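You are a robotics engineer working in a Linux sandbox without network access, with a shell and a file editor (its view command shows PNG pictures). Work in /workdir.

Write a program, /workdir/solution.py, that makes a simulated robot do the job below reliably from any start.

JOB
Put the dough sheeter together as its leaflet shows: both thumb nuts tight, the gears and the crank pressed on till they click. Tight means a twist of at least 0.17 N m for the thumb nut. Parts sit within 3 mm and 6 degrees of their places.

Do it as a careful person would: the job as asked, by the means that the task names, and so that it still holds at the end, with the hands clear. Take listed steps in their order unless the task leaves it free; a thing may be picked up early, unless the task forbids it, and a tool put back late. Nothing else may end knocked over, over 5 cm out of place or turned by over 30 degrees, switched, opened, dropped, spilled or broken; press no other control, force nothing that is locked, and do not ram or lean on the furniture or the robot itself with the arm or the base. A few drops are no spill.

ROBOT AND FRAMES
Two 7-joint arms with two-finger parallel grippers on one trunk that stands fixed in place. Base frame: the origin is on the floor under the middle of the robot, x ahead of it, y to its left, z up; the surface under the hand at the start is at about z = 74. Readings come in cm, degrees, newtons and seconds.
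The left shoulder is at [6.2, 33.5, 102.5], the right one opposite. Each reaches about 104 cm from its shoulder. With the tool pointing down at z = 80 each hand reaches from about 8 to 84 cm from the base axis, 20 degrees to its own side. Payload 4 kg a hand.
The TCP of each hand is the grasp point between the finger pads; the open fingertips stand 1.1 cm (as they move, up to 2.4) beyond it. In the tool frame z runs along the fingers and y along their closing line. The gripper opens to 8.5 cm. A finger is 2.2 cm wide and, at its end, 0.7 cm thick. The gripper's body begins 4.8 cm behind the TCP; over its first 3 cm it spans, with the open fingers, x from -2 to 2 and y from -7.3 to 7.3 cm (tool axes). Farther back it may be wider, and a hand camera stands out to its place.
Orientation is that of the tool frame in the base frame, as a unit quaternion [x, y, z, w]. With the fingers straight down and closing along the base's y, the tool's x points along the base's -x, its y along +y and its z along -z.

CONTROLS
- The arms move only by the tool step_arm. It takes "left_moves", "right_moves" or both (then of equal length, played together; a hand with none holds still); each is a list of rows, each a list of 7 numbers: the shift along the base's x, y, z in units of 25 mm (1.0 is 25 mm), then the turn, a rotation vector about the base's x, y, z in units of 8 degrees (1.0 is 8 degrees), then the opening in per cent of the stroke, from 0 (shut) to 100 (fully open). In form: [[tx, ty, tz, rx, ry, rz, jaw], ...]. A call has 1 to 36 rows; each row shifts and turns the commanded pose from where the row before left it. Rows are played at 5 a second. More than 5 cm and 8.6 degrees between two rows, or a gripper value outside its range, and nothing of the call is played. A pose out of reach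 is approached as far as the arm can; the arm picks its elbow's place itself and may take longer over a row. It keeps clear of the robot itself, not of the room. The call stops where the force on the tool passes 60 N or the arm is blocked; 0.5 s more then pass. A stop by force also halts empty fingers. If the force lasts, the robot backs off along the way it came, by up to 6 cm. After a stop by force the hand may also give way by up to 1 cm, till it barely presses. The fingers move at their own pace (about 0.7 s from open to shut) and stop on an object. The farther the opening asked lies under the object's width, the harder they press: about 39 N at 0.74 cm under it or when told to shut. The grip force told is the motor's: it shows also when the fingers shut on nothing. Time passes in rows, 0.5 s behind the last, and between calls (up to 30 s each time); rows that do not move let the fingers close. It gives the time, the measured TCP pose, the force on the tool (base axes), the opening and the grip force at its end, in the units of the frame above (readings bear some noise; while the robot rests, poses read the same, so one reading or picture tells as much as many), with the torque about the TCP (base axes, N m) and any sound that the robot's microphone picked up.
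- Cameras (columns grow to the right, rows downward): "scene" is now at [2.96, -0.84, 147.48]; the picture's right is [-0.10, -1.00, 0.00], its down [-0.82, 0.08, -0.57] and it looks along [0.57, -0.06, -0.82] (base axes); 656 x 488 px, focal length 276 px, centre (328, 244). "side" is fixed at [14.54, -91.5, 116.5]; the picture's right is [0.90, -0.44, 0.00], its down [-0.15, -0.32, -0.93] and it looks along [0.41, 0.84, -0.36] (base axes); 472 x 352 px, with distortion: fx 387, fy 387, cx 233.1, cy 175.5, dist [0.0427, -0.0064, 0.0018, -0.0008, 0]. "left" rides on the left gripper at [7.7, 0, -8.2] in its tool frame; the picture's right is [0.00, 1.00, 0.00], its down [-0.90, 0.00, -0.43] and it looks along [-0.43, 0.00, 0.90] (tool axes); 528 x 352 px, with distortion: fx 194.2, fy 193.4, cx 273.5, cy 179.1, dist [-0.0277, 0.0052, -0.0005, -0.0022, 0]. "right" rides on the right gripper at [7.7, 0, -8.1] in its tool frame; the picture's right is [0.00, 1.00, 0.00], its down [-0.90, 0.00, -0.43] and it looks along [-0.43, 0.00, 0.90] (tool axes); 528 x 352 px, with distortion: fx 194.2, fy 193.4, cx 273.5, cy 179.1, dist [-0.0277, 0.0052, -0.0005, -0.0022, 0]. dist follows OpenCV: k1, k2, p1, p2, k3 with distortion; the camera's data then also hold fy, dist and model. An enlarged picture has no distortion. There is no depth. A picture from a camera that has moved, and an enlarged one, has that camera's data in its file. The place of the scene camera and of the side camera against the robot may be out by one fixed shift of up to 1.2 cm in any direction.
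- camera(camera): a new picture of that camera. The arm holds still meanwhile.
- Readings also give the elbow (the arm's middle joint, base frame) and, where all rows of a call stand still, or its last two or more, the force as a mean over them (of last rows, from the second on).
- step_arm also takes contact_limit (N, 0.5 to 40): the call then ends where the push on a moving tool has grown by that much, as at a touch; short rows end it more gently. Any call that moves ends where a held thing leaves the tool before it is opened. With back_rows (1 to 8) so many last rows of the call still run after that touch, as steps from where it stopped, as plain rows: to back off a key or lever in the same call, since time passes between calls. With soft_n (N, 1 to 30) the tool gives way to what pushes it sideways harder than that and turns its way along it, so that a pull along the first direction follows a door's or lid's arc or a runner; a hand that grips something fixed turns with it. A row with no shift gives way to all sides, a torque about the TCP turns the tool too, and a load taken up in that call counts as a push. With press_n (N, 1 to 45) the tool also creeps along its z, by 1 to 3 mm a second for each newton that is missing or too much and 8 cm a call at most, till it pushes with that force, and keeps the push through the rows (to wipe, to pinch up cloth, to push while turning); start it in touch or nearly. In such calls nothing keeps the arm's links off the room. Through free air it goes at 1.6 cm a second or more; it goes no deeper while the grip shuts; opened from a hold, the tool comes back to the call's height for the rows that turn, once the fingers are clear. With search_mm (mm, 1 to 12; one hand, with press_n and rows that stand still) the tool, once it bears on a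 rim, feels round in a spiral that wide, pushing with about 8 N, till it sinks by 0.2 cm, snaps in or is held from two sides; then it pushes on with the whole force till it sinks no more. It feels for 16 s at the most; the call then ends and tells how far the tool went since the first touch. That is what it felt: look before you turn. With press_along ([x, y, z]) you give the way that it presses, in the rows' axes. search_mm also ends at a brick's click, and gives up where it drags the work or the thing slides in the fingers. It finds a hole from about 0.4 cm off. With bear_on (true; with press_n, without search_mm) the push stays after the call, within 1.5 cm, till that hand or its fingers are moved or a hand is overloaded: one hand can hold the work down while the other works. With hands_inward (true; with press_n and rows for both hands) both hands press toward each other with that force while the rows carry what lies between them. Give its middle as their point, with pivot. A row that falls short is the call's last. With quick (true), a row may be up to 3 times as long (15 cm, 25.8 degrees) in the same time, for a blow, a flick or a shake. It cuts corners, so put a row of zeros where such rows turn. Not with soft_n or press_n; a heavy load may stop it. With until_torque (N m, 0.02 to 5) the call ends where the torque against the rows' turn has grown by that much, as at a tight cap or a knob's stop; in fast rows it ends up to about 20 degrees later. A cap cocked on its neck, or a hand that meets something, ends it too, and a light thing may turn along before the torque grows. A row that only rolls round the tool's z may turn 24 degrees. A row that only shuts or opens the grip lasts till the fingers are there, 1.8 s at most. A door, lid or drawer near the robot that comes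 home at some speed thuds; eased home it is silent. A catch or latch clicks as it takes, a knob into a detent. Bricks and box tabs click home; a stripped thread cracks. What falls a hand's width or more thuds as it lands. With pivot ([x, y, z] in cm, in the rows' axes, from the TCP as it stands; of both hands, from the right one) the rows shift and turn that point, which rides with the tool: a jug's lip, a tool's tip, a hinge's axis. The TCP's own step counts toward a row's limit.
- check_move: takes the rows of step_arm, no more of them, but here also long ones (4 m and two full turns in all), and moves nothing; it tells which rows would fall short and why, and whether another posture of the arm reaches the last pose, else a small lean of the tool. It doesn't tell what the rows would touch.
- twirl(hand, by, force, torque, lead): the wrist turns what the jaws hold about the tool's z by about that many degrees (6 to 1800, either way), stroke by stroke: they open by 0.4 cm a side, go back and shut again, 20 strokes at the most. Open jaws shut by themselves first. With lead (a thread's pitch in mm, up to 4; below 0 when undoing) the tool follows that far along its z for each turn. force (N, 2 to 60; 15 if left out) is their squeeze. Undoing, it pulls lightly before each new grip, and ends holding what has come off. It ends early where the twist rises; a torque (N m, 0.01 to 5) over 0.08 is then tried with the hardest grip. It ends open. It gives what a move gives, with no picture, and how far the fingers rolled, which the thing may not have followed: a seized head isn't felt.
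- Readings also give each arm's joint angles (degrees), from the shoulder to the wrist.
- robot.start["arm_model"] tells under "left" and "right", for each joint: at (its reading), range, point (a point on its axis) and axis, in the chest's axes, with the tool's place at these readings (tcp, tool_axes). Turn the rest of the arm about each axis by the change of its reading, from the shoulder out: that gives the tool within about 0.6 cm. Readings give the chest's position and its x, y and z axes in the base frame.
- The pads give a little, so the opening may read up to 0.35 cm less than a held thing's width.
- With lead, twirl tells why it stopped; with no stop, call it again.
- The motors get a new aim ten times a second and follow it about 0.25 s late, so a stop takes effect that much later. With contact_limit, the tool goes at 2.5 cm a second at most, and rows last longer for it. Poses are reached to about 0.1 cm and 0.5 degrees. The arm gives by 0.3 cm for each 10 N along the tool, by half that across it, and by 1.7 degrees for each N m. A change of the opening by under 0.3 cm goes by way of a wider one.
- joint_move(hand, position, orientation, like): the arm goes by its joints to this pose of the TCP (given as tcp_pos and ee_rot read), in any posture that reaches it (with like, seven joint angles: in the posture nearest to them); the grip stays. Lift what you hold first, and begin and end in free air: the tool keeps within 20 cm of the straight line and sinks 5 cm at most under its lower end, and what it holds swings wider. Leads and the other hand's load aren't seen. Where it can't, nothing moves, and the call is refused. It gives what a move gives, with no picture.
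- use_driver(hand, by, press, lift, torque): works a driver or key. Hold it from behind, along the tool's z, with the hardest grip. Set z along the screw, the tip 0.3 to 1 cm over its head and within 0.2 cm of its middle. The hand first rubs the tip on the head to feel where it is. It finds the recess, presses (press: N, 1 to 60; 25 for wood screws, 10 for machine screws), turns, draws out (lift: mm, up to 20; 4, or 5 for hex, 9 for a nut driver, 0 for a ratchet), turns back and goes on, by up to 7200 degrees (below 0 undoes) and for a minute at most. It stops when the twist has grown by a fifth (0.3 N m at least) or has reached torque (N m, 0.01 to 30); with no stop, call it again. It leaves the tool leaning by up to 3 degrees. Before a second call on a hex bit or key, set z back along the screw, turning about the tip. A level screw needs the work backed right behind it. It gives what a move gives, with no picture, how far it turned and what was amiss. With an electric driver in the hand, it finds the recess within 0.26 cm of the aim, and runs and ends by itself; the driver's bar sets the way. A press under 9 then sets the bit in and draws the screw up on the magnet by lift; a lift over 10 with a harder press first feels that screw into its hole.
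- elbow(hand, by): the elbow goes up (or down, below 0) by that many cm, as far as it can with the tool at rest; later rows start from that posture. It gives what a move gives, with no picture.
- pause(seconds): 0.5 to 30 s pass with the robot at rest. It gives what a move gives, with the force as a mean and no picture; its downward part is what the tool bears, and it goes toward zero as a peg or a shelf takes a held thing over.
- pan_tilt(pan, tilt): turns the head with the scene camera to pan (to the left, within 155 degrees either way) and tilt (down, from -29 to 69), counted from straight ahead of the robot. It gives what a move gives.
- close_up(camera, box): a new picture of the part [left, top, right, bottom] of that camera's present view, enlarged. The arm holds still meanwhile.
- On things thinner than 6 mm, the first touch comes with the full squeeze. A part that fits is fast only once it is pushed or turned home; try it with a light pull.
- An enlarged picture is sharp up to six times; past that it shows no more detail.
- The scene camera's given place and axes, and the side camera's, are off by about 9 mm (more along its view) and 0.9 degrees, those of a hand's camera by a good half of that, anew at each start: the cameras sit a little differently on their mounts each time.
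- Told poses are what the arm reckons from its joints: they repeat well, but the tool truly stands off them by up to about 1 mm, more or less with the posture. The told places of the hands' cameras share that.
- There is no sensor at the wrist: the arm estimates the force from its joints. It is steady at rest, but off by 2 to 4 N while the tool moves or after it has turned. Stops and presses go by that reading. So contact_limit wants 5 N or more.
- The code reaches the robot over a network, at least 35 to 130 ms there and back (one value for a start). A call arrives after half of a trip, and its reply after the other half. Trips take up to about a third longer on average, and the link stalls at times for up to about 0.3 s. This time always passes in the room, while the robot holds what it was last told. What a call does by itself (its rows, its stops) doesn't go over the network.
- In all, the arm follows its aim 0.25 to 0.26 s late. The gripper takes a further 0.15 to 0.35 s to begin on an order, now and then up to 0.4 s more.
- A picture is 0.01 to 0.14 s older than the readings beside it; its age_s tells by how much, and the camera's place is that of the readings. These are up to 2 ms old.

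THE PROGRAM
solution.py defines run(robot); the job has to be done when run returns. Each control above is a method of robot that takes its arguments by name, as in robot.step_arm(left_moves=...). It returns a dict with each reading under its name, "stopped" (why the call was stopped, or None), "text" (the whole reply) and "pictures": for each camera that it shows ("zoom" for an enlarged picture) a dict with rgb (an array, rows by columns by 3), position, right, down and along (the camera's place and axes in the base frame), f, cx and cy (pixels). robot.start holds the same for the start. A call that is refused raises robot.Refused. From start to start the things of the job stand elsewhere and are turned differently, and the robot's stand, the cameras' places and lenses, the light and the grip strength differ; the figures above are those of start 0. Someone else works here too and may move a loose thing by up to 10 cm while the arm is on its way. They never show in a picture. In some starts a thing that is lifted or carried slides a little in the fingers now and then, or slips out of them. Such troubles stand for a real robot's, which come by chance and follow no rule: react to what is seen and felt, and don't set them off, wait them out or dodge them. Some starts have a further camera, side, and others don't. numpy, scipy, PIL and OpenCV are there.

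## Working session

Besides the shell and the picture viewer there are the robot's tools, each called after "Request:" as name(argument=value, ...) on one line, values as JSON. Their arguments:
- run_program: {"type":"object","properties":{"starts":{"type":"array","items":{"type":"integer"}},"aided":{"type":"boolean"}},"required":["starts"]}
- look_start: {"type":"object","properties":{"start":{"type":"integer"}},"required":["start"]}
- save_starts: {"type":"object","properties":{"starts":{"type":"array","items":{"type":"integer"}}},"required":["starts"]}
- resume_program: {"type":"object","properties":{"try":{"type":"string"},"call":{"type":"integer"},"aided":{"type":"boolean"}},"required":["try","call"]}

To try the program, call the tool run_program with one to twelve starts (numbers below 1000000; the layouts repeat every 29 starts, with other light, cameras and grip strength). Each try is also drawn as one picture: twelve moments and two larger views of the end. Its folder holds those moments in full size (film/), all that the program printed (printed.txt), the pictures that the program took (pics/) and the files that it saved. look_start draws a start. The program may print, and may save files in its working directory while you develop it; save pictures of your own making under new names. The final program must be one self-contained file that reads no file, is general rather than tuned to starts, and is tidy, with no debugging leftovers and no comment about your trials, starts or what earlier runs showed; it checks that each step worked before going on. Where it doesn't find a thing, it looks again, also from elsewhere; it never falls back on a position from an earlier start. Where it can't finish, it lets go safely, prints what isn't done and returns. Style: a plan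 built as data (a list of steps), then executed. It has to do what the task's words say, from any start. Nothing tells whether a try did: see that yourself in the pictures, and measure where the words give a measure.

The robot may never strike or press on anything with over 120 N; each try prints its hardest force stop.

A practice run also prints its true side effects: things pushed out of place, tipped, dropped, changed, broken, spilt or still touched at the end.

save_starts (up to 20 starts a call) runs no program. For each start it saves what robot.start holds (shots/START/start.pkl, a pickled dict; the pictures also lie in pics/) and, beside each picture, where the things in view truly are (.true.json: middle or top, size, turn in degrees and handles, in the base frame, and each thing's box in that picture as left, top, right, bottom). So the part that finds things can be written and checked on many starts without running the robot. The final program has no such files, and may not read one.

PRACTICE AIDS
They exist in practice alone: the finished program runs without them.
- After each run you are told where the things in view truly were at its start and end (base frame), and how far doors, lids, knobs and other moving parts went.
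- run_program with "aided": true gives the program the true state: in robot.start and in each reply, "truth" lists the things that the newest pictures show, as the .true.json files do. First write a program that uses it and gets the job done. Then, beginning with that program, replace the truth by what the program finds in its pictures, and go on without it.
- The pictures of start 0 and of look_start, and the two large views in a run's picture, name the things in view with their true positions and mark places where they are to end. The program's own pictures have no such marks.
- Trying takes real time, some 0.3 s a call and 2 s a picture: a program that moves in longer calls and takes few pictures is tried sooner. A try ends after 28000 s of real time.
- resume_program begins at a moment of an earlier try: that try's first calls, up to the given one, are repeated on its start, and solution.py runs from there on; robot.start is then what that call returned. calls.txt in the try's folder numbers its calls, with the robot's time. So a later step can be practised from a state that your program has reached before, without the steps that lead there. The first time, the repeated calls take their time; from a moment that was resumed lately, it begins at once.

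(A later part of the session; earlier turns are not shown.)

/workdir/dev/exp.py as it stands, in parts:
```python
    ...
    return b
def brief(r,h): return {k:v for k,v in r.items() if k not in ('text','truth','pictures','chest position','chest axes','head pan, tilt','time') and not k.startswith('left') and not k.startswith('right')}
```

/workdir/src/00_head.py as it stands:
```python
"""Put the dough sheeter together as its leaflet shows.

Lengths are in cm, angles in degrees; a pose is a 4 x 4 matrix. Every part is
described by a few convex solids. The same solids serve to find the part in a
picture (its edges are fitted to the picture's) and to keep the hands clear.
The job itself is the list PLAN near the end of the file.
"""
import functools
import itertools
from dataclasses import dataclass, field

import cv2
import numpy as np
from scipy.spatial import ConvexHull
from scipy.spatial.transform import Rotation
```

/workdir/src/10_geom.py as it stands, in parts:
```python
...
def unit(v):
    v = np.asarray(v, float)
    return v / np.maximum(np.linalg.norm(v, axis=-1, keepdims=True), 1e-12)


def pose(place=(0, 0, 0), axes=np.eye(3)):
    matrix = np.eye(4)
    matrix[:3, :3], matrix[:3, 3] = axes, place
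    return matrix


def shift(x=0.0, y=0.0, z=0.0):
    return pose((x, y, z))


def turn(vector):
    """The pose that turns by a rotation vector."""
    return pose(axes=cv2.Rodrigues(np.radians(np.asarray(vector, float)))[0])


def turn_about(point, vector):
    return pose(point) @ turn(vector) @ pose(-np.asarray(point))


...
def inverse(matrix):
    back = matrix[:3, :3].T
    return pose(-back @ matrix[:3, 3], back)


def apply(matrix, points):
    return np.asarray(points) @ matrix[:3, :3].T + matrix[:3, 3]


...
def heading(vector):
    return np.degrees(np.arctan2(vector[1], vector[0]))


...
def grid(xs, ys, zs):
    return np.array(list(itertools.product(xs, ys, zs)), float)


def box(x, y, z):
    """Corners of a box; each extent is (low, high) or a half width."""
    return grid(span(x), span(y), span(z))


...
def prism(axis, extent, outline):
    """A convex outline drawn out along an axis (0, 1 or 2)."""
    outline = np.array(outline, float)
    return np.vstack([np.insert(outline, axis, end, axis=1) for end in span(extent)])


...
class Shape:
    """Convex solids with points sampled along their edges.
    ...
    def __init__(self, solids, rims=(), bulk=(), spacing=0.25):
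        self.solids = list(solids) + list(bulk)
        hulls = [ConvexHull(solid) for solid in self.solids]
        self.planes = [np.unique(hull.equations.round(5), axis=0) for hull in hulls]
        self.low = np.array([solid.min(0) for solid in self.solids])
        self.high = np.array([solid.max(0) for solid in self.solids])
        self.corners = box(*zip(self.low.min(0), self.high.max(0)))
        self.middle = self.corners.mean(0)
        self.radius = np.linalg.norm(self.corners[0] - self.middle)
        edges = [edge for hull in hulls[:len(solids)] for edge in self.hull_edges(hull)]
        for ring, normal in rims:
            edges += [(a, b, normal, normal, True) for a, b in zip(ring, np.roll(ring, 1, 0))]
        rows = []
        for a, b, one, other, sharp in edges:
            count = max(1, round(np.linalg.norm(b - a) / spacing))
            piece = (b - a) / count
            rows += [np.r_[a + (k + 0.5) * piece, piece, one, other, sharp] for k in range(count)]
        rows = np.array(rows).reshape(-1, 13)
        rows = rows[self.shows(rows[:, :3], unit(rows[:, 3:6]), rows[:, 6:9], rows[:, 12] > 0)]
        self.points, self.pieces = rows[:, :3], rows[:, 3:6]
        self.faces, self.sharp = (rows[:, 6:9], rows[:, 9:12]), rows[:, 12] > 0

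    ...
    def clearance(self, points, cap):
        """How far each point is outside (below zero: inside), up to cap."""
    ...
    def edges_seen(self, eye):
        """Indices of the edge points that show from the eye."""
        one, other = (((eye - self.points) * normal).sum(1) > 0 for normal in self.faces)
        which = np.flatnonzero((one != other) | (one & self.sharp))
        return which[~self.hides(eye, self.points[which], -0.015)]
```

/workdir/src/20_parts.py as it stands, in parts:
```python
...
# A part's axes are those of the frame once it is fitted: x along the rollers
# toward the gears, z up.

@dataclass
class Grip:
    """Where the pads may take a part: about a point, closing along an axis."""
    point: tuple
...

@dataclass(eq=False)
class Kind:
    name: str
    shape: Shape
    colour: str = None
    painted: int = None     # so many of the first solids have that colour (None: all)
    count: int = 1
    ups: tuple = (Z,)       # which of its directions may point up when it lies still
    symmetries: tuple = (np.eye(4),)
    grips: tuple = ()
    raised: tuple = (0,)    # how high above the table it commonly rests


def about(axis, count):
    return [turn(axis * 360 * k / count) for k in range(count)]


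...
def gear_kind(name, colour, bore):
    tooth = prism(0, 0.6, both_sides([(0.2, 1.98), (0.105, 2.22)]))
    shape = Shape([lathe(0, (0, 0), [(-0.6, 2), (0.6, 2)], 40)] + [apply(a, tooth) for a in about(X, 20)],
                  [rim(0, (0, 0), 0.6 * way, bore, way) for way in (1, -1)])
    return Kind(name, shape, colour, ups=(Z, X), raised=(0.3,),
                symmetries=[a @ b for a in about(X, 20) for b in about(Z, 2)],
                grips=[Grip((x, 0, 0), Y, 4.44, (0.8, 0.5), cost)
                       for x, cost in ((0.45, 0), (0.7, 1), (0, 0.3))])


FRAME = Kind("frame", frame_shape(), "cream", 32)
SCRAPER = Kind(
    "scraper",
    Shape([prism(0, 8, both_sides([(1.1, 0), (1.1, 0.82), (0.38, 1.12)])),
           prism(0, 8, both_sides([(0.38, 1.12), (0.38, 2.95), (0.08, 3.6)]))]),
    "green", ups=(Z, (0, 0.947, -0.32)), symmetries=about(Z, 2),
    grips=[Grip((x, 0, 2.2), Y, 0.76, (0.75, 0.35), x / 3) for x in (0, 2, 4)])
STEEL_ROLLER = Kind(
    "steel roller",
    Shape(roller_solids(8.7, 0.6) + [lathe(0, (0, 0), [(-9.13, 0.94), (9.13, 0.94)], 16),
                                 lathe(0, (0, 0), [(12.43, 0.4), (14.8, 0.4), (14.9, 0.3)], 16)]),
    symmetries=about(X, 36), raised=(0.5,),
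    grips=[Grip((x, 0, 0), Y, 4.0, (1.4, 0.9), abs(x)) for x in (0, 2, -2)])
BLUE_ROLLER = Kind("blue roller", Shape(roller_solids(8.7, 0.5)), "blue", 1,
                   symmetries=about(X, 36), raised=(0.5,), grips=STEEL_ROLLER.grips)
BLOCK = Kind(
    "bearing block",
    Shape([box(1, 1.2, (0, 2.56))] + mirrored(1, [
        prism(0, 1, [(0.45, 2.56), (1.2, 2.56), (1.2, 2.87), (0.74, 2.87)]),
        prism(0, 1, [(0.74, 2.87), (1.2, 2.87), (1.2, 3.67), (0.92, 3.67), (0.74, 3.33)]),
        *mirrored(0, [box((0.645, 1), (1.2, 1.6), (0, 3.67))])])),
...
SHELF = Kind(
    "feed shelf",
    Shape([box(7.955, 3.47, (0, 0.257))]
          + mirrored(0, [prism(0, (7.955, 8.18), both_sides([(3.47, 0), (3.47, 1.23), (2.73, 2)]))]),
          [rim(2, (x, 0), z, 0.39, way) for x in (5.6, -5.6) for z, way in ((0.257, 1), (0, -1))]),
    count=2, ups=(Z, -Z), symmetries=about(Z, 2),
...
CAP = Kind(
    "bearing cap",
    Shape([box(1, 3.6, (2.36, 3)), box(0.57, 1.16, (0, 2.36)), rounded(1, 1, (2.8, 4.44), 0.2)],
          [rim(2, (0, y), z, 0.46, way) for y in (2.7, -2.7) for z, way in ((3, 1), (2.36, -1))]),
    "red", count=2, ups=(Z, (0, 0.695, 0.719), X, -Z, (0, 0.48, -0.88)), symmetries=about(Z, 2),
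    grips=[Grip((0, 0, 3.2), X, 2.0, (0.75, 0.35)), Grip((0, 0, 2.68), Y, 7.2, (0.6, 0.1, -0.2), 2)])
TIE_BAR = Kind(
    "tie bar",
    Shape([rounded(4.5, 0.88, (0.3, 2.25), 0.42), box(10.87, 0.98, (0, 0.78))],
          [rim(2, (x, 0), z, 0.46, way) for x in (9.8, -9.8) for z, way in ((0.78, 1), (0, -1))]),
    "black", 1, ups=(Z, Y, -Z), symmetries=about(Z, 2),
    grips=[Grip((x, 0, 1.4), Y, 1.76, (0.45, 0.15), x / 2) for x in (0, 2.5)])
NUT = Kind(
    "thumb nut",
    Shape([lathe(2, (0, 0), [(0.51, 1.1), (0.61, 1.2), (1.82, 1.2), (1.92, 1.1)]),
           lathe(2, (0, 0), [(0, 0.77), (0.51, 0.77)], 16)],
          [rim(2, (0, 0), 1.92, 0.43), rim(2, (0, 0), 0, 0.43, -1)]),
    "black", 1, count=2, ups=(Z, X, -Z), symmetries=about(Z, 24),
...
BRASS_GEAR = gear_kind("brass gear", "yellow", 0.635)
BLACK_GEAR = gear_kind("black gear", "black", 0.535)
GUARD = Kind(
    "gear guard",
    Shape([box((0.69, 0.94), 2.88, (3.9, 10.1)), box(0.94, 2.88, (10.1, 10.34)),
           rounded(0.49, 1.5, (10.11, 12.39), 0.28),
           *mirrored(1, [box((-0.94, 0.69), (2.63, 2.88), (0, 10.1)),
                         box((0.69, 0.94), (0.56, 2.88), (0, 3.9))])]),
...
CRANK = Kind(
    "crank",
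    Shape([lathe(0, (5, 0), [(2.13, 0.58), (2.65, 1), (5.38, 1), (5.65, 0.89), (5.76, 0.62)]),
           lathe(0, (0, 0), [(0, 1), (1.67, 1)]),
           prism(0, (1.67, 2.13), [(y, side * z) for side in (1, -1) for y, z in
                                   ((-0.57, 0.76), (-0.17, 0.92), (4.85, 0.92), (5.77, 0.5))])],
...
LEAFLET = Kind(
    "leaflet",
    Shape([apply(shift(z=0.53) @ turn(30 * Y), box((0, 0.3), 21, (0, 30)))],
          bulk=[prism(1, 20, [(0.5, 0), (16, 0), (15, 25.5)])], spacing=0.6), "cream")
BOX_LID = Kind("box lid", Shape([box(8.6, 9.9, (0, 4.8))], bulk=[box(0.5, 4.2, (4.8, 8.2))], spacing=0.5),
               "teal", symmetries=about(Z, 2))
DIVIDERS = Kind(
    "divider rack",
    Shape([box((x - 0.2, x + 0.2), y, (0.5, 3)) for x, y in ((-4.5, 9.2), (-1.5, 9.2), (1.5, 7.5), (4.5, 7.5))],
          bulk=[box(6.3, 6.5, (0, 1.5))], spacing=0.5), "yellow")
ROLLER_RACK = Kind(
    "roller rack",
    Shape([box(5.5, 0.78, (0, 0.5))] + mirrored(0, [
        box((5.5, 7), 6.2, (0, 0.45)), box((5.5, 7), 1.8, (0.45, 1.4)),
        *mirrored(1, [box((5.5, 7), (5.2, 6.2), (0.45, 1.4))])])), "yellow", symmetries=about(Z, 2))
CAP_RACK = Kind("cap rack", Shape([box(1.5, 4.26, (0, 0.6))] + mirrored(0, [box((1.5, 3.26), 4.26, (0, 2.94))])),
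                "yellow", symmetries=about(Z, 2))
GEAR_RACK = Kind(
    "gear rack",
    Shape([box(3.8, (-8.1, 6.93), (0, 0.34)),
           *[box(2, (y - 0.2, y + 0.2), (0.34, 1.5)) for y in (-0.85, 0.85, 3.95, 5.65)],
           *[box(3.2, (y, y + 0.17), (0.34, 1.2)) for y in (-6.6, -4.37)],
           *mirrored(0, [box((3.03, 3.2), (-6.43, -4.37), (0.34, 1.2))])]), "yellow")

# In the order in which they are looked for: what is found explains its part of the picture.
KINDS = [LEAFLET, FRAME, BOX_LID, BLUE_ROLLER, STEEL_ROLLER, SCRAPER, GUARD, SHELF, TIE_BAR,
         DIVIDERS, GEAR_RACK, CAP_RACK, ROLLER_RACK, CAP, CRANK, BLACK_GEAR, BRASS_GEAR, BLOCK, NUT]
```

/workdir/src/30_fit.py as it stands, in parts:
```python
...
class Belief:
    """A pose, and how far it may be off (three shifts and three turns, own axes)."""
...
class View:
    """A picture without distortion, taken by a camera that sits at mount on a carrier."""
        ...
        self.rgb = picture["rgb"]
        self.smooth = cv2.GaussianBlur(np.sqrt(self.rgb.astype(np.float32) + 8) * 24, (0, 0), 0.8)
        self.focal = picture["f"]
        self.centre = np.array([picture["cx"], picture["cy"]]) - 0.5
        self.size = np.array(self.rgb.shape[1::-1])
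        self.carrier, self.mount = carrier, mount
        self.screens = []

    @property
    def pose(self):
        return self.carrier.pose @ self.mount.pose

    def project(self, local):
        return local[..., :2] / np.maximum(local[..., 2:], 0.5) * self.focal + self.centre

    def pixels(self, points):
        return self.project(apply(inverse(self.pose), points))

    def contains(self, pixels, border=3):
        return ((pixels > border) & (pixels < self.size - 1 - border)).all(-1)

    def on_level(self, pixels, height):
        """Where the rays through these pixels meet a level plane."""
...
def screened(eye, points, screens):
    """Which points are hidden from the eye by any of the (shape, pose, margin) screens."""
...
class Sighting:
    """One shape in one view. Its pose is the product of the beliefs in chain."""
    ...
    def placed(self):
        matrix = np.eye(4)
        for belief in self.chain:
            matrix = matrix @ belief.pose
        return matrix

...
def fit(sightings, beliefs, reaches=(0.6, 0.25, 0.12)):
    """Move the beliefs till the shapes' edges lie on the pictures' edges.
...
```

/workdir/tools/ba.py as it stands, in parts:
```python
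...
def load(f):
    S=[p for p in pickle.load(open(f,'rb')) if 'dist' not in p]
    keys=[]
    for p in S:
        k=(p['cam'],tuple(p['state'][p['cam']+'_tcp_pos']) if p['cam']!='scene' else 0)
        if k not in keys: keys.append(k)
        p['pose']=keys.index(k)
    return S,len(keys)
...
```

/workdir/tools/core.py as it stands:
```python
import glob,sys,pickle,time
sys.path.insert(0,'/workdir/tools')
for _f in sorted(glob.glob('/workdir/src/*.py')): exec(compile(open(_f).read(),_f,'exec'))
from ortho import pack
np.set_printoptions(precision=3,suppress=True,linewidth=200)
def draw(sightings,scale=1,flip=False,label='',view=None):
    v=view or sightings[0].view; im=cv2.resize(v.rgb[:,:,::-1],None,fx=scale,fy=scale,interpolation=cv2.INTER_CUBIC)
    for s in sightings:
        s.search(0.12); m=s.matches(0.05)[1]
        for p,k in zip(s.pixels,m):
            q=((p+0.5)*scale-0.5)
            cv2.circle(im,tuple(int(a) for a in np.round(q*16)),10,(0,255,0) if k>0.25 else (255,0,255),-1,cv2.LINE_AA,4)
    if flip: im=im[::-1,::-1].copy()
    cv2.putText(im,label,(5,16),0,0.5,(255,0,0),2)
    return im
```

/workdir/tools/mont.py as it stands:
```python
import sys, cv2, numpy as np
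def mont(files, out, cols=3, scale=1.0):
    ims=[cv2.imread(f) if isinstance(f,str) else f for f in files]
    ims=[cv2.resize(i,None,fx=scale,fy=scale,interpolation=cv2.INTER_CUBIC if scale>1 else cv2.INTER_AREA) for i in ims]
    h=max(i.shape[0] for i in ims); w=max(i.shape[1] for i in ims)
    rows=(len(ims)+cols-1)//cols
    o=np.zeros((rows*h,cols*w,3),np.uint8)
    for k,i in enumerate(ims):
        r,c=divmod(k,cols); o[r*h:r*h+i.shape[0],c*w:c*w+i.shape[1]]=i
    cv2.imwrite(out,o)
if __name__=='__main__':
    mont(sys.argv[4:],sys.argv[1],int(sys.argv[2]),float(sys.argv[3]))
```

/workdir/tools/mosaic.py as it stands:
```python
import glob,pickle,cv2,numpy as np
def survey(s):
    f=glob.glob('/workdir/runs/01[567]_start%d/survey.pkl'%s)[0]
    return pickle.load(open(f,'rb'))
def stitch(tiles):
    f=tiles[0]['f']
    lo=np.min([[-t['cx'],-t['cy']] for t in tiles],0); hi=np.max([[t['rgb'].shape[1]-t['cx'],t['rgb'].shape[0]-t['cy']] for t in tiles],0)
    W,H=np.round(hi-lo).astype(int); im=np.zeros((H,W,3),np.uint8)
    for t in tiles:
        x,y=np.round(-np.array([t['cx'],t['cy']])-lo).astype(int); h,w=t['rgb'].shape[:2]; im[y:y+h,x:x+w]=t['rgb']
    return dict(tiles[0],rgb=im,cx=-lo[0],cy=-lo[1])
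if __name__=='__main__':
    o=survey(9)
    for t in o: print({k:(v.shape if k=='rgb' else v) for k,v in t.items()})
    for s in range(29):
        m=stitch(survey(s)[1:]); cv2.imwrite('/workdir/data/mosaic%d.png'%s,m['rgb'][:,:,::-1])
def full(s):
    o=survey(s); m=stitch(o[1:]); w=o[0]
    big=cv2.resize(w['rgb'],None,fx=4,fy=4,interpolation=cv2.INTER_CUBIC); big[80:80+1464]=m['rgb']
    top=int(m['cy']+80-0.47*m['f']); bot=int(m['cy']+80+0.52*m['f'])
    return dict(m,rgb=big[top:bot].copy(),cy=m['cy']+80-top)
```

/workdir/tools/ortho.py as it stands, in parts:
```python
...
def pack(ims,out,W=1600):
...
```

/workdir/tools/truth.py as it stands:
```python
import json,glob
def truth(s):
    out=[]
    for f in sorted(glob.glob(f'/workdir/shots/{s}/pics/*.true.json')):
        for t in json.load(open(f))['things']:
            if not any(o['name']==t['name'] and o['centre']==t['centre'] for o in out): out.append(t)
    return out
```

```bash
cd /workdir && cat > src/40_find.py <<'EOF'


# ---------------------------------------------------------------------------
# Searching a picture for a thing
# ---------------------------------------------------------------------------

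DIRECTIONS = 8


def colour_masks(view):
    """Masks by colour name, with the picture's commonest tone taken as grey."""
    rgb = cv2.GaussianBlur(view.rgb, (0, 0), 1).astype(np.float32) + 4
    r, g, b = np.moveaxis(rgb / np.median(rgb[::4, ::4], (0, 1)), 2, 0)
    dark = (r < 0.65) & (g < 0.65) & (b < 0.75)
    return {"red": (r > 2.1 * g) & (b > 0.62 * g),
            "green": (g > 1.4 * r) & (g > 1.2 * b),
            "teal": (g > 1.4 * r) & (g < 1.2 * b) & (b < 1.35 * g),
            "blue": (b > 1.8 * r) & (b > 1.35 * g),
            "yellow": (r > 1.5 * b) & (g > 1.2 * b) & (r > 0.9 * g),
            "black": dark & (r < 1.6 * b) & (g < 1.3 * r) & (b < 1.6 * r),
            "cream": (g > 1.1) | (g > 1.12 * b) & (r > 0.9 * g) & (r < 1.3 * g),
            None: np.ones(r.shape, bool)}


def edge_maps(view):
    """How plainly an edge runs through each pixel, for each direction."""
    dx, dy = (cv2.Sobel(view.smooth, -1, *way, scale=1 / 8) for way in ((1, 0), (0, 1)))
    xx, yy, xy = (cv2.blur(np.einsum("ijk,ijk->ij", a, b), (3, 3))
                  for a, b in ((dx, dx), (dy, dy), (dx, dy)))
    power = np.hypot(xx - yy, 2 * xy) + 1e-6
    strength = 255 * power / (power + 7.0 ** 2)
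    angles = np.arange(DIRECTIONS, dtype=np.float32) * 2 * np.pi / DIRECTIONS
    agreement = (((xx - yy) * np.cos(a) + 2 * xy * np.sin(a)) / power for a in angles)
    return [(strength * np.clip(2.5 * a - 1.3, 0, 1)).astype(np.uint8) for a in agreement]


def resting(kind, up):
    """The pose in which a thing lies on the plane z = 0 with its direction up on top."""
    tipped = pose(axes=Rotation.align_vectors([Z], [unit(up)])[0].as_matrix())
    lowest = apply(tipped, kind.shape.vertices)[:, 2].min()
    return shift(*-apply(tipped, kind.shape.middle)[:2], -lowest) @ tipped


def yaws(kind, up, step):
    """The turns about the vertical that make a difference to a thing lying that way."""
    fold = sum(unit(up) @ s[:3, :3] @ unit(up) > 0.999 for s in kind.symmetries)
    return [turn(Z * a) for a in np.linspace(0, 360 / fold, math.ceil(360 / fold / step), False)]


def slack(shape):
    """How coarsely a shape is looked for."""
    return max(0.25, shape.radius / 22)


@functools.cache
def paint_marks(kind):
    """Points spread through the coloured part of a thing."""
    painted = Shape([], bulk=kind.shape.solids[:kind.painted])
    points = np.random.default_rng(0).uniform(*painted.corners[[0, -1]], (20000, 3))
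    return points[painted.clearance(points, 0.1) < -0.08][:24]


@functools.cache
def sketch(shape, eye):
    """A few of the edge points that show from about there."""
    which = shape.edges_seen(np.array(eye))
    return which[np.linspace(0, len(which) - 1, 64).astype(int)]


class Search:
    """Finds things in one view, given the things that are known to be there."""

    def __init__(self, view):
        self.view, self.masks, self.edges = view, colour_masks(view), edge_maps(view)

    def tint_map(self, kind, known):
        """Where the thing's colour shows; it counts less where a known thing accounts for it."""
        weights = np.ones(self.masks[None].shape, np.float32)
        for thing in known:
            if kind.colour and kind.colour == thing.kind.colour:
                for solid in thing.kind.shape.solids[:thing.kind.painted]:
                    corners = self.view.pixels(apply(thing.pose, solid)).round().astype(np.int32)
                    cv2.fillConvexPoly(weights, cv2.convexHull(corners), 0.65)
        return weights * self.masks[kind.colour]

    def widened(self, pixels):
        """The edge maps with each edge spread by so many pixels, and how much they are shrunk."""
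        shrink = max(1, int(pixels / 1.5))
        disc = cv2.getStructuringElement(cv2.MORPH_ELLIPSE, (2 * round(0.8 * pixels) + 1,) * 2)
        maps = np.array([cv2.GaussianBlur(cv2.dilate(layer, disc)[::shrink, ::shrink], (0, 0),
                                          0.5 * pixels / shrink) for layer in self.edges])
        maps[:, [0, -1]] = 0
        return maps, shrink

    def slide(self, maps, layers, points, offsets, shrink=1):
        """The maps' mean under the points, for each shift of them."""
        projection = (self.view.projection / [[shrink], [shrink], [1]]).astype(np.float32)
        start = (points @ projection[:, :3].T + projection[:, 3]).astype(np.float32)
        moves = (offsets @ projection[:, :3].T).astype(np.float32)
        u, v, depth = (np.add.outer(moves[:, k], start[:, k]) for k in range(3))
        rows = np.clip(v / depth, 0, maps.shape[1] - 1) + np.float32(layers * maps.shape[1])
        return cv2.remap(maps.reshape(-1, maps.shape[2]), u / depth, rows, cv2.INTER_NEAREST).mean(1)

    def guesses(self, kind, tints, screens, low, high, levels):
        """Slide the thing's outline over the region in each way it can lie; best poses first."""
        view, shape, eye = self.view, kind.shape, self.view.pose[:3, 3]
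        away = np.linalg.norm(np.r_[(low + high) / 2, TABLE] - eye)
        maps, shrink = self.widened(slack(shape) * view.focal / away)
        counts = np.ceil((high - low) / min(40 * slack(shape), away / 3)).astype(int)
        cells = grid(*[np.linspace(a, b, 2 * n + 1)[1::2] for a, b, n in zip(low, high, counts)],
                     TABLE + np.array(levels))
        offsets = grid(*[np.arange(-side / 2, side / 2, 1.4 * slack(shape))
                         for side in (high - low) / counts], [0])
        found, marks, coarse = [], paint_marks(kind)[:12], 2.0 ** round(math.log2(away / 7))
        for up, cell in itertools.product(kind.ups, cells):
            rest = resting(kind, up)
            middle = cell + apply(rest, marks)[:, 2].mean() * Z
            if self.slide(tints[None], 0, middle[None], 1.4 * offsets).sum() < 5:
                continue
            free = offsets[~screened(eye, middle + offsets, screens)]
            for yaw in yaws(kind, up, np.degrees(2.2 * slack(shape) / shape.radius)) if len(free) else ():
                where = pose(cell) @ yaw @ rest
                tint = self.slide(tints[None], 0, apply(where, marks), free)
                places, tint = free[tint > 0.55], tint[tint > 0.55]
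                if len(places):
                    which = sketch(shape, tuple(np.round(apply(inverse(where), eye) / coarse) * coarse))
                    points = apply(where, shape.points[which])
                    ends = view.pixels(np.array([points, points + shape.pieces[which] @ where[:3, :3].T]))
                    across = np.arctan2(*((ends[1] - ends[0]) * [1, -1]).T)
                    layers = np.round(across / np.pi * DIRECTIONS) % DIRECTIONS
                    merits = tint * self.slide(maps, layers, points, places, shrink)
                    found.append((merits.max(), pose(places[merits.argmax()]) @ where))
        return [where for _, where in sorted(found, key=lambda guess: -guess[0])]

    def judge(self, kind, where, tints, screens):
        """Fit a guess to the picture; gives its merit and its fitted pose."""
        view, shape = self.view, kind.shape
        middle = apply(where, shape.middle)
        belief = Belief(pose(middle), (2, 2, 0.2, 1, 1, 15))
        sighting = Sighting(view, shape, [belief, Belief(pose(-middle) @ where)], screens)
        share, _ = fit([sighting], [belief], (1.6 * slack(shape), 0.8 * slack(shape), 0.12))
        marks = apply(sighting.placed(), paint_marks(kind))
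        shown = ~screened(view.pose[:3, 3], marks, sighting.screens) & view.contains(view.pixels(marks))
        tint = self.slide(tints[None], 0, marks[shown], np.zeros((1, 3)))[0] if shown.any() else 0
        return share * min(1, tint + 0.15) * min(1, shown.mean() + 0.3), sighting.placed()

    def find(self, kind, known, low, high, count=1, levels=(0,)):
        """The likeliest places of so many more things of a kind, as (merit, pose), best first."""
        tints = self.tint_map(kind, known)
        screens = [(thing.kind.shape, thing.pose, 0.03) for thing in known]
        judged, middles = [], np.zeros((0, 3))
        for where in self.guesses(kind, tints, screens + self.view.screens,
                                  np.array(low), np.array(high), levels):
            middle = apply(where, kind.shape.middle)
            if (np.linalg.norm(middles - middle, axis=1) < kind.shape.radius / 2).sum() < 6:
                middles = np.vstack([middles, middle])
                judged.append(self.judge(kind, where, tints, screens))
            if len(judged) >= 6 + 7 * count:
                break
        for thing in known:
            for home in HOMES.get((kind, thing.kind), ()):
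                merit, where = self.judge(kind, thing.pose @ home, tints, screens)
                judged.append((merit + 0.2 * (merit > 0.1), where))
        found = []
        for merit, where in sorted(judged, key=lambda entry: -entry[0]):
            others = known + [Thing(kind, other) for _, other in found]
            if len(found) < count and not any(overlap(Thing(kind, where), other) for other in others):
                found.append((merit, where))
        return found


def overlap(one, other):
    """Whether two things are taken to be where both can't be."""
    if one.kind is other.kind and np.linalg.norm(one.middle - other.middle) < one.kind.shape.radius / 2:
        return True
    marks = apply(inverse(other.pose) @ one.pose, paint_marks(one.kind))
    return (other.kind.shape.clearance(marks, 0.1) < 0).mean() > 0.25
EOF
python3 - <<'EOF'
p='/workdir/src/20_parts.py'; s=open(p).read()
s=s.replace('''def about(axis''','''@dataclass(eq=False)
class Thing:
    kind: Kind
    pose: np.ndarray
    seat: np.ndarray = None     # its pose in the frame, once it is fitted

    @property
    def middle(self):
        return apply(self.pose, self.kind.shape.middle)


def about(axis''')
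s=s.replace('''# toward the gears, z up.
''','''# toward the gears, z up.

TABLE = 74.0

''')
s=s.replace('''# In the order in which''','''# Where a part lies when it is in its rack.
ON_ROLLER_RACK = [shift(0, y, 2.5) @ way for y in (3.5, -3.5) for way in about(Z, 2)]
IN_GEAR_RACK = [shift(0.1, y, 2.52) @ turn(90 * Z) for y in (0, 4.8)]
HOMES = {(STEEL_ROLLER, ROLLER_RACK): ON_ROLLER_RACK, (BLUE_ROLLER, ROLLER_RACK): ON_ROLLER_RACK,
         (BLACK_GEAR, GEAR_RACK): IN_GEAR_RACK, (BRASS_GEAR, GEAR_RACK): IN_GEAR_RACK}

# In the order in which''')
s=s[:s.index('KINDS = [')]+'''KINDS = [FRAME, LEAFLET, BOX_LID, BLUE_ROLLER, DIVIDERS, GEAR_RACK, CAP_RACK, ROLLER_RACK, STEEL_ROLLER,
         SCRAPER, GUARD, SHELF, TIE_BAR, CAP, CRANK, BLACK_GEAR, BRASS_GEAR, BLOCK, NUT]
'''
s=s.replace(", raised=(0.5,)","").replace(" raised=(0.3,),","").replace("    raised: tuple = (0,)    # how high above the table it commonly rests\n","")
s=s.replace('box((0, 0.3), 21, (0, 30))','box((0, 0.2), 21, (0, 30))')
open(p,'w').write(s)
p='/workdir/src/10_geom.py'; s=open(p).read()
s=s.replace("        hulls = [Con","        self.vertices = np.vstack(self.solids)\n        hulls = [Con")
open(p,'w').write(s)
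p='/workdir/src/00_head.py'; s=open(p).read()
s=s.replace('import itertools','import itertools\nimport math'); open(p,'w').write(s)
p='/workdir/src/30_fit.py'; s=open(p).read()
s=s.replace('''    def project(self''','''    @property
    def projection(self):
        lens = np.diag([self.focal, self.focal, 1.0])
        lens[:2, 2] = self.centre
        return lens @ inverse(self.pose)[:3]

    def project(self''')
open(p,'w').write(s)
EOF
cat > tools/tfind.py <<'EOF'
import os; os.environ['OMP_NUM_THREADS']=os.environ['OPENBLAS_NUM_THREADS']='1'
import sys; sys.path.insert(0,'/workdir/tools')
from core import *
cv2.setNumThreads(1)
from mosaic import full
from truth import truth
def cam(p): return pose(p['position'],Rotation.from_matrix(np.c_[p['right'],p['down'],p['along']]).as_matrix())
TN={'frame':'sheeter frame','scraper':'roller scraper'}
def one(s):
    m=full(s); v=View(m,Belief(cam(m)),Belief(np.eye(4),[.9]*3+[.4]*3)); T=truth(s); t=time.time()
    S=Search(v); known=[]; out=[]; off=0
    for k in KINDS:
        r=S.find(k,known,(18,-66),(100 if k is LEAFLET else 88,66),k.count)
        for i in range(k.count):
            if i>=len(r): out.append('--  '); continue
            merit,w=r[i]; e=' '
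            th=Thing(k,w)
            if k is FRAME:
                b=Belief(pose([*w[:2,3],74])@turn(Z*heading(w[:,0])),(2,2,0,0,0,5)); fit([Sighting(v,k.shape,[b])],[b,v.mount]); th.pose=b.pose
                off=th.middle-[x['centre'] for x in T if x['name']=='sheeter frame'][0]; off[2]=0
            d=[np.linalg.norm((th.middle-off-x['centre'])) for x in T if x['name']==TN.get(k.name,k.name)]
            if d and min(d)>1: e='*' if min(d)>3 else '+'
            if merit>.25: known.append(th)
            out.append('%2.0f%s '%(100*merit,e))
    print('%2d'%s,''.join(out),'%.0fs'%(time.time()-t),flush=True)
    pickle.dump([(t.kind.name,pose(-off)@t.pose) for t in known],open('/workdir/data/found%d.pkl'%s,'wb'))
    im=draw([Sighting(v,t.kind.shape,[Belief(t.pose)]) for t in known]); cv2.imwrite('/workdir/view/found%d.png'%s,im)
if __name__=='__main__':
    import multiprocessing as mp
    print('   fra lea lid blu div grk crk rrk ste scr gua she she tie cap cap cra bla bra blo blo nut nut')
    with mp.Pool(2) as p: p.map(one,[int(a) for a in sys.argv[1:]] or range(29),1)
EOF
timeout 570 python3 tools/tfind.py
```

```text
   fra lea lid blu div grk crk rrk ste scr gua she she tie cap cap cra bla bra blo blo nut nut
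 0 50  44  57  56* 43  53  61  40  82+ 59* 72+ 64+ 62+ 61+ 71+ 55+ 60  65+ 58+ 67+ 63+ 86+ 85+  32s
 1 54  67  55  55  50  50  48  31  76  51  36+ 64  50* 46  56  47  49  55  55  58  49  77  69   33s
 3 15  73  48  55* 51  43  62  23  44* 62* 69* 67* 56* 53* 59* 43* 53  60* 57* 60* 52* 80* 75*  29s
 2 55  62  32  54  49  46  47  20  52  63  55  57* 51  44  66  59  55  63  58  59  53  80  77   32s
 5 54  57  51  54  47  50  66  18  54  57  69  61  54* 48  75  69  50  60  60  56  53  82  81   30s
 4 55  34  51  51  28  50  65  31  75  63  63  59  52* 53  69  68  53  63  57  64  58  77  76   36s
 6 52  63  53  53* 49  46  56  18  49* 60+ 60+ 68  65+ 34+ 56  53+ 50  60+ 54+ 52+ 50+ 73  72   32s
 7 54  50  41  53  49  49  63  25  73  72  65  56* 55  51  68  62  52  60  55  59  51  79  76   30s
 8 49  49  61  49  50  49  65  37  76  74  55+ 66  58  63  76  37  51  62  58  59  25* 77  76   29s
 9 55  47  58  55  48  53  66  24  56  72  73  67  61  58  72  68  62  69  68  71  52  87  85   30s
11 54  33  46  59  49  50  51  27  79  71  51  61* 55  58  61  53  49  54  55  63  51  78  77   30s
10 55  16  60  50  50  50  60  22  52  61  70  62  57  42  68  58  52  58  60  58  53  73  72   34s
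12 56  60  49  57  47  53  67  26  76  66  57  66  64  53  72  69  61  67  57  66  65  85  82   33s
13 57  25  50  52  45  50  68  42  75  69  58  57  57* 51  67  66  53  60  59  60  56  80  29*  36s
14 55  67  47  55+ 48  44  55  25  61  68  53+ 63+ 63+ 45  56+ 52  51  59+ 49+ 62  58  76+ 75+  34s
15 54  76  36  55  30  53  60  32  77  65  68  59  58  73  63  42  54  61  54  60  59  77  41   30s
17 60  29  53  60  13   2  65  35  85  69  66  42* 40* 49  62  18* 30  19* 18* 58  19* 87  87   29s
16 49  55  49  53+ 40  26  64  36  75+ 55+ 64+ 67+ 67+ 52+ 70+ 70+ 60  47+ 22* 70+ 51+ 87+ 81+  36s
18 52  44  63  55  50  50  65  19  56  54  72  67  58  51  72  62  56  64  57  64  50  80  79   32s
19 14  34  56  40* 49  38  39  30  74* 58* 45* 56* 51* 57* 63* 55* 51  63* 57* 57* 52* 74* 73*  29s
20 56  14  43  55  45  49  59  33  82  61  66  65  60  52  74  68  56  65  62  62  59  86  84   34s
21 52  27  56  57  41  50  68  24  61  75  63  68  64  52  76  72  59  68  59  70  63  87  87   32s
22 14  33  56  56* 49  52  58  24  41* 76* 60* 64* 55* 48* 64* 50* 57  67* 57* 61* 56* 83* 75*  31s
23 42  26  62  51+ 48  49  66  26  81+ 71+ 70+ 64+ 59+ 53+ 65+ 55+ 58  64+ 52+ 56+ 39+ 79+ 73+  30s
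24 54  82  57  57  44  51  55  26  76  74  58  59  58  57  69  63  54  60  56  60  59  83  83   31s
25 52  44  68  54  48  48  67  23  42* 67  55  75  69  51  72  68  54  63  56  65  56  83  80   32s
26 58  51  55  56  41  53  67  36  82  78  72  61  58  55  73  71  62  64  57  59  43+ 85  85   33s
27 53  58  56  44  48  46  64  41  70  73  55  58* 54  48  63  62  53  63  59  63  55  65  55   33s
28 59  37  59  58  45  52  50  20  58  67  31+ 62  58  54  68  66  59  67  58  62  58  83  79   27s
```

```bash
cd /workdir && cat > tools/showfound.py <<'EOF'
import cv2,sys
sys.path.insert(0,'/workdir/tools')
from ortho import pack
ims=[]
for s in sys.argv[1:]:
    a=cv2.imread('/workdir/view/found%s.png'%s); H,W=a.shape[:2]; a=a[int(.02*H):int(.92*H),W//2-int(.6*H):W//2+int(.6*H)]
    ims.append(cv2.resize(a,(790,int(790*a.shape[0]/a.shape[1])),interpolation=cv2.INTER_AREA))
pack(ims,'a')
EOF
python3 tools/showfound.py 3 17 20 16
```

```text
(no output)
```

View /workdir/view/a.png

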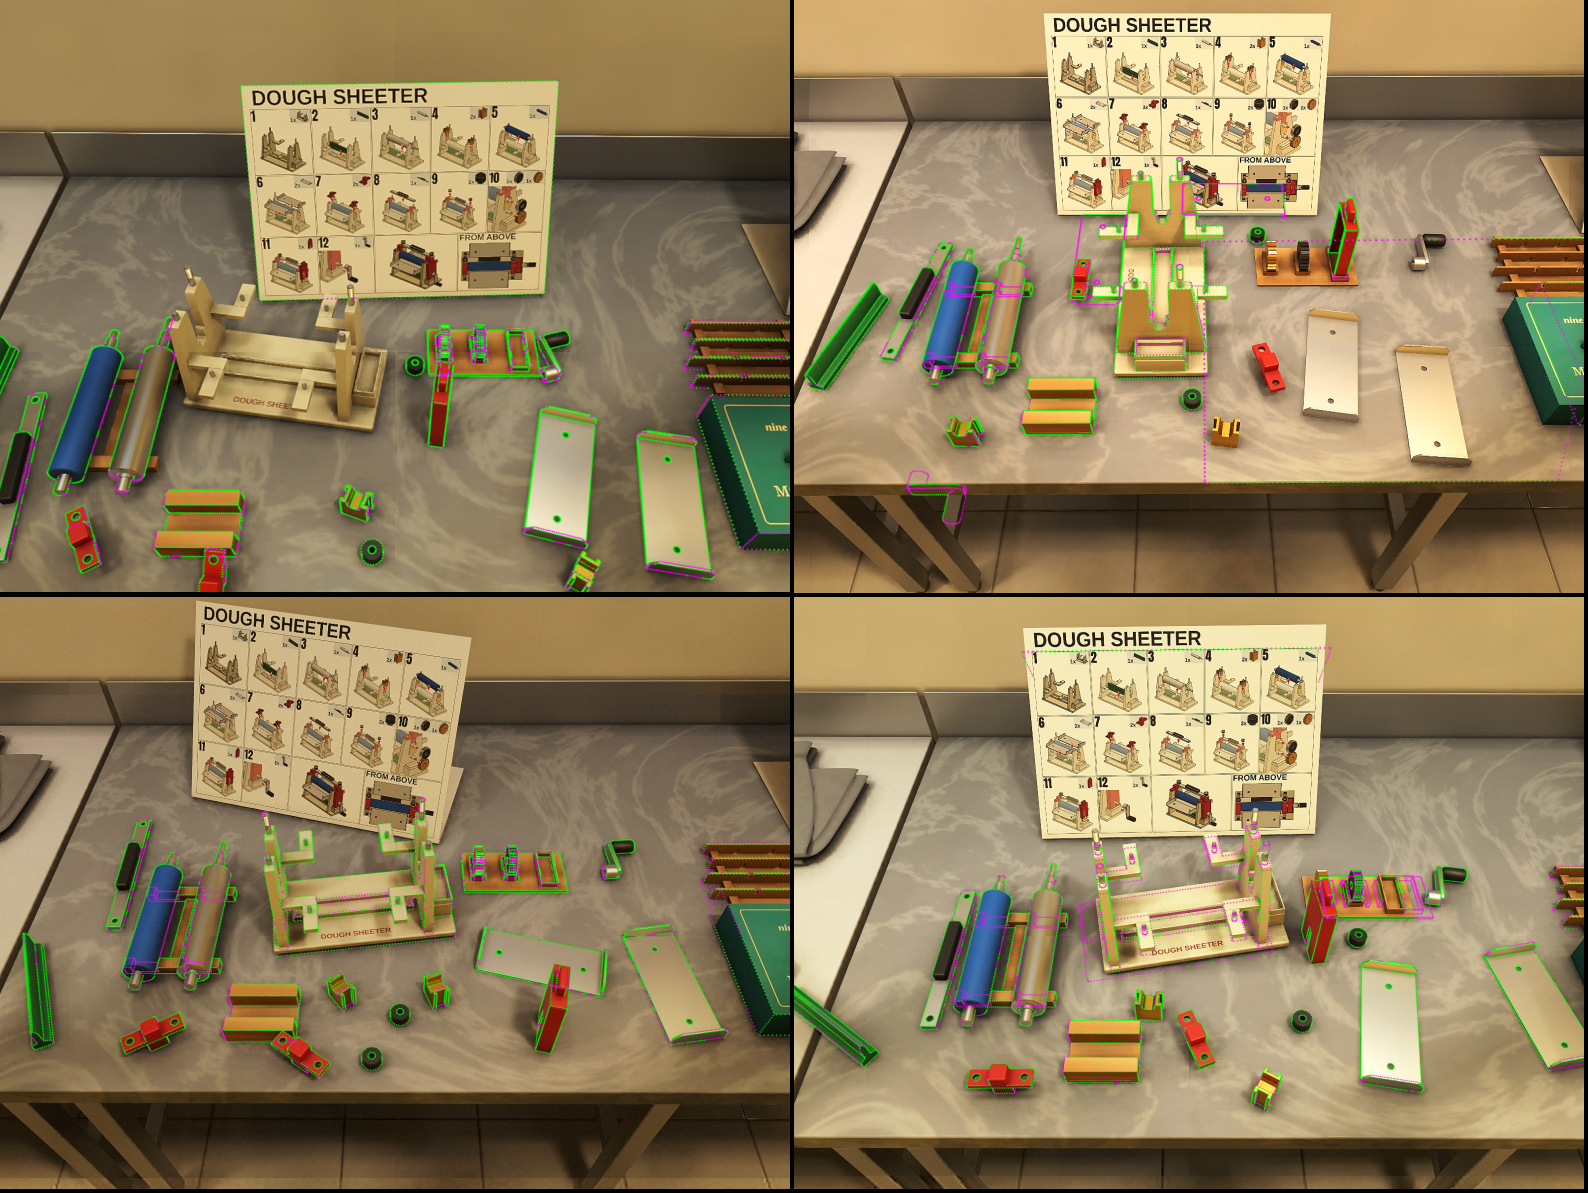

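```bash
cd /workdir && python3 - <<'EOF'
p='/workdir/src/20_parts.py'; s=open(p).read()
s=s.replace('bulk=[prism(1, 20, [(0.5, 0), (16, 0), (15, 25.5)])]','bulk=[box((0.5, 16), 21, (0, 0.5))]')
s=s[:s.index('HOMES = ')]+'''HOMES = {(STEEL_ROLLER, ROLLER_RACK): ON_ROLLER_RACK, (BLUE_ROLLER, ROLLER_RACK): ON_ROLLER_RACK,
         (BLACK_GEAR, GEAR_RACK): IN_GEAR_RACK, (BRASS_GEAR, GEAR_RACK): IN_GEAR_RACK,
         (ROLLER_RACK, BLUE_ROLLER): [inverse(home) for home in ON_ROLLER_RACK[::2]]}

# In the order in which they are looked for: what is found explains its part of the picture.
KINDS = [LEAFLET, FRAME, BOX_LID, BLUE_ROLLER, GUARD, DIVIDERS, GEAR_RACK, CAP_RACK, ROLLER_RACK,
         STEEL_ROLLER, SCRAPER, SHELF, TIE_BAR, CAP, CRANK, BLACK_GEAR, BRASS_GEAR, BLOCK, NUT]
'''
open(p,'w').write(s)
p='/workdir/src/40_find.py'; s=open(p).read()
s=s.replace("max(0.25, shape.radius / 22)","max(0.25, 0.14 * shape.radius ** 0.5)")
s=s.replace("np.linspace(0, len(which) - 1, 64)","np.linspace(0, len(which) - 1, 50 + 2 * len(shape.solids))")
s=s.replace("(2, 2, 0.2, 1, 1, 15)","(2, 2, slack(shape), 1, 1, 15)")
s=s.replace('''        for thing in known:
            for home''','''        for _, where in sorted(judged, key=lambda entry: -entry[0])[:count + 1]:
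            for pivot in (where[:3, 3], apply(where, kind.shape.middle)):
                judged.append(self.judge(kind, turn_about(pivot, 180 * Z) @ where, tints, screens))
        for thing in known:
            for home''')
open(p,'w').write(s)
p='/workdir/tools/tfind.py'; s=open(p).read()
s=s.replace("fra lea lid blu div grk crk rrk ste scr gua she","lea fra lid blu gua div grk crk rrk ste scr she").replace("min(d)>1:","min(d)>1.5 and len(d)==k.count:").replace("merit>.25","merit>.3")
s=s.replace("fit([Sighting(v,k.shape,[b])],[b,v.mount]); th.pose=b.pose","l=known[0].pose; l=Belief(pose([*l[:2,3],74])@turn(Z*heading(l[:,0])),(2,2,0,0,0,5)); fit([Sighting(v,k.shape,[b]),Sighting(v,LEAFLET.shape,[l])],[b,l,v.mount],(1.2,.6,.25,.12)); th.pose=b.pose; known[0].pose=l.pose")
open(p,'w').write(s)
EOF
timeout 575 python3 tools/tfind.py
```

```text
   lea fra lid blu gua div grk crk rrk ste scr she she tie cap cap cra bla bra blo blo nut nut
 0 78  60  63  56  72  44  53  61  58  82  59  64  63  63  71  54  60  64  58  68  63  86  84   33s
 1 81  54  55  56  32  50  49  52  51  76  51  66  46* 46  57  48  49  55  55  60  49  77  68   33s
 3 85  47  63  55  69  52  46  62  41  76  62  68  58  55  59  42  54  60  57  60  54  80  76   29s
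 2 80  55  49  54  56  49  46  48  37  76  63  53  51  44  65  59  55  64  58  59  53  80  77   33s
 4 84  56  58  51  63  50  49  66  51  76  63  60  52* 53  69  68  53  63  56  64  58  77  76   31s
 5 88  54  50  54  69  46  50  67  42  78  58  61  55* 49  75  47  50  59  60  56  54  82  81   30s
 6 69  52  54  55+ 62+ 49  54  65  35  74* 65+ 71+ 62+ 51+ 62  58  51  62+ 58+ 53  53  67  64   33s
 7 78  54  59  54  65  50  49  63  44  73  72  55  55  51  68  62  52  60  55  59  50  79  76   32s
 8 79  49  67  50  55  50  51  65  57  76  74  66  58  63  76  37  50  62  58  59  26* 77  77   33s
 9 79  55  59  55  71  46  53  66  53  78  71  67  65* 58  72  68  60  68  68  71  53  86  84   33s
11 86  54  48  59  51  53  50  56  47  79  71  60* 56  58  61  55  48  54  55  63  50  78  77   33s
10 80  55  44  50  70  51  50  63  41  78  61  63  57  43  69  58  53  58  60  57  52  73  71   40s
12 58  56  61  58+ 57  44  52  66  44  75  66  67  64  53  72  68  61  67  57  67  64  84  82   34s
13 68  57  41  52  58  48  50  69  55  76  69  59* 58  51  67  66  52  60  61  59  55  80  27*  41s
14 70  55  59  53  78  49  50  62  41  79  71  67  63  51  69  54  45  66  57  68  61  84  83   38s
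15 81  54  51  54  68  28  53  61  52  77  65  60  58  73  63  40  54  61  54  60  60  77  40   36s
16 60  59  49  56  65  39  40  65  53  78  56  67  67  54  71  71  60  67  43  69  51  87  82   37s
17 82  60  52  60  62  45  55  67  48  85  69  63  60  49  64  61  59  59  60  67  58  87  81   39s
18 64  52  63  57  71  51  50  65  36  80  55  68  58  51  73  61  57  64  57  64  49  80  78   34s
19 84  51  64  45  56  50  49  53  51  74  63  57  54  62  68  59  53  65  61  61  56  79  78   31s
20 74  56  49  55  66  47  50  60  47  82  61  62  58  52  74  68  56  65  61  62  59  86  84   35s
21 71  52  66  59  63  47  50  68  43  85  75  69  64  53  76  72  43  68  59  70  63  87  87   32s
22 74  53  62  57+ 71  49  53  63  40  87  80  66  60  52  72  56  59  68  60  65  55  87  78   33s
23 78  48  63  51  70  50  49  66  38  80  71  64  59  53  67  55  59  64  52  56  37  79  73   30s
25 64  53  70  54  55  49  49  67  43  77  67  75  69  51  72  68  54  63  56  65  53  83  80   28s
24 82  54  64  57  58  46  51  55  41  77  74  59  58  57  69  63  53  60  56  60  59  83  83   33s
26 54  58  61  56  72  43  53  67  56  83  78  61  59  55  74  72  61  65  56  60  43  85  85   34s
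27 69  53  58  44  56  40  46  64  56  71  73  58* 55  48  63  62  53  64  60  63  55  66  55   34s
28 80  59  60  57  31+ 45  52  50  48  80  67  62  59  54  70  68  61  66  57  64  60  84  82   32s
```

```bash
cd /workdir && cat > /tmp/m.py <<'EOF'
import sys; sys.path.insert(0,'/workdir/tools')
from core import *
from truth import truth
for s,n in [(1,'feed shelf'),(4,'feed shelf'),(9,'feed shelf'),(13,'feed shelf'),(6,'steel roller'),(13,'thumb nut'),(8,'bearing block'),(1,'gear guard'),(28,'gear guard'),(5,'bearing cap')]:
    print(s,n,[(t['centre'],t['yaw'],t['tilt']) for t in truth(s) if t['name']==n])
    print('     ',[(w[:3,3].round(1),Rotation.from_matrix(w[:3,:3]).as_euler('ZYX',degrees=True).round()) for k,w in pickle.load(open('data/found%d.pkl'%s,'rb')) if k==n])
EOF
python3 /tmp/m.py
```

```text
1 feed shelf [([50.0, -21.7, 75.0], -45.0, 0), ([53.4, -36.1, 75.0], -5.0, 0)]
      [(array([ 50.2, -21.7,  73.5]), array([-45.,  -1.,   0.])), (array([61.7,  5.7, 76.4]), array([ -78.,   -0., -177.]))]
4 feed shelf [([42.2, -26.5, 75.0], 0.0, 0), ([41.0, -40.4, 75.0], -87.0, 0)]
      [(array([ 42.6, -26.7,  73.7]), array([-180.,    0.,   -0.])), (array([59.1,  0.7, 76. ]), array([ -96.,   -0., -180.]))]
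9 feed shelf [([42.4, -26.9, 75.0], -14.0, 0), ([34.9, -40.7, 75.0], 154.0, 0)]
      [(array([ 42.4, -27.1,  74.5]), array([-14.,  -1.,  -0.])), (array([46. ,  2.4, 76.5]), array([ -99.,    0., -178.]))]
13 feed shelf [([43.0, -31.5, 75.0], -2.0, 0), ([48.4, -45.5, 75.0], 163.0, 0)]
      [(array([60.1, -0.7, 76. ]), array([ -90.,    0., -180.])), (array([ 42.9, -31.5,  73.7]), array([-1., -1.,  0.]))]
6 steel roller [([57.6, 35.5, 76.5], -90.0, 90)]
      [(array([63.2, 21.7, 76. ]), array([87., -0., -0.]))]
13 thumb nut [([44.6, -13.6, 74.9], -71.0, 0), ([53.4, -20.8, 74.9], -128.0, 0)]
      [(array([ 44.4, -13.5,  74. ]), array([-179.,    0.,   -0.]))]
8 bearing block [([58.4, -7.0, 75.8], -10.0, 0), ([25.4, -1.5, 75.8], 1.0, 0)]
      [(array([25.5, -1.8, 73.9]), array([2., 0., 0.]))]
1 gear guard [([61.2, -33.9, 76.0], 138.0, 88)]
      [(array([ 64.5, -28.7,  75.5]), array([140., -89., -83.]))]
28 gear guard [([62.8, -2.5, 74.9], -109.0, 90)]
      [(array([60.3, -8.7, 76.6]), array([161.,   1.,  90.]))]
5 bearing cap [([37.5, -6.7, 76.2], 89.0, 0), ([37.9, 0.5, 76.2], 90.0, 0)]
      [(array([38. ,  0.4, 73.9]), array([90., -0.,  0.])), (array([38. , -6.8, 78.5]), array([ -91.,   -1., -179.]))]
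```

```bash
cd /workdir && python3 - <<'EOF'
import cv2,sys,pickle,glob
sys.path.insert(0,'tools')
from ortho import pack
ims=[]
for r in ('009','010'):
    sh=pickle.load(open('runs/%s_start9/shots.pkl'%r,'rb'))
    print([(i,p['cam'][0],p['tag'],round(p['f'])) for i,p in enumerate(sh) if p['tag']=='held' or p['cam']=='scene'])
    for p in sh:
        if p['cam']=='left' and p['tag']=='held' and len(ims)<6: ims.append(p['rgb'][:,:,::-1].copy())
pack(ims,'a')
EOF
```

```text
[(0, 'l', 'held', 194), (4, 'l', 'held', 194), (8, 'r', 'held', 194), (12, 'r', 'held', 194), (16, 'l', 'held', 194), (20, 'r', 'held', 194), (24, 'r', 'held', 194), (28, 's', '', 1277)]
[(0, 'r', 'held', 194), (4, 'r', 'held', 194), (8, 'l', 'held', 194), (12, 'r', 'held', 194), (19, 'r', 'held', 194), (26, 's', '', 1277)]
```

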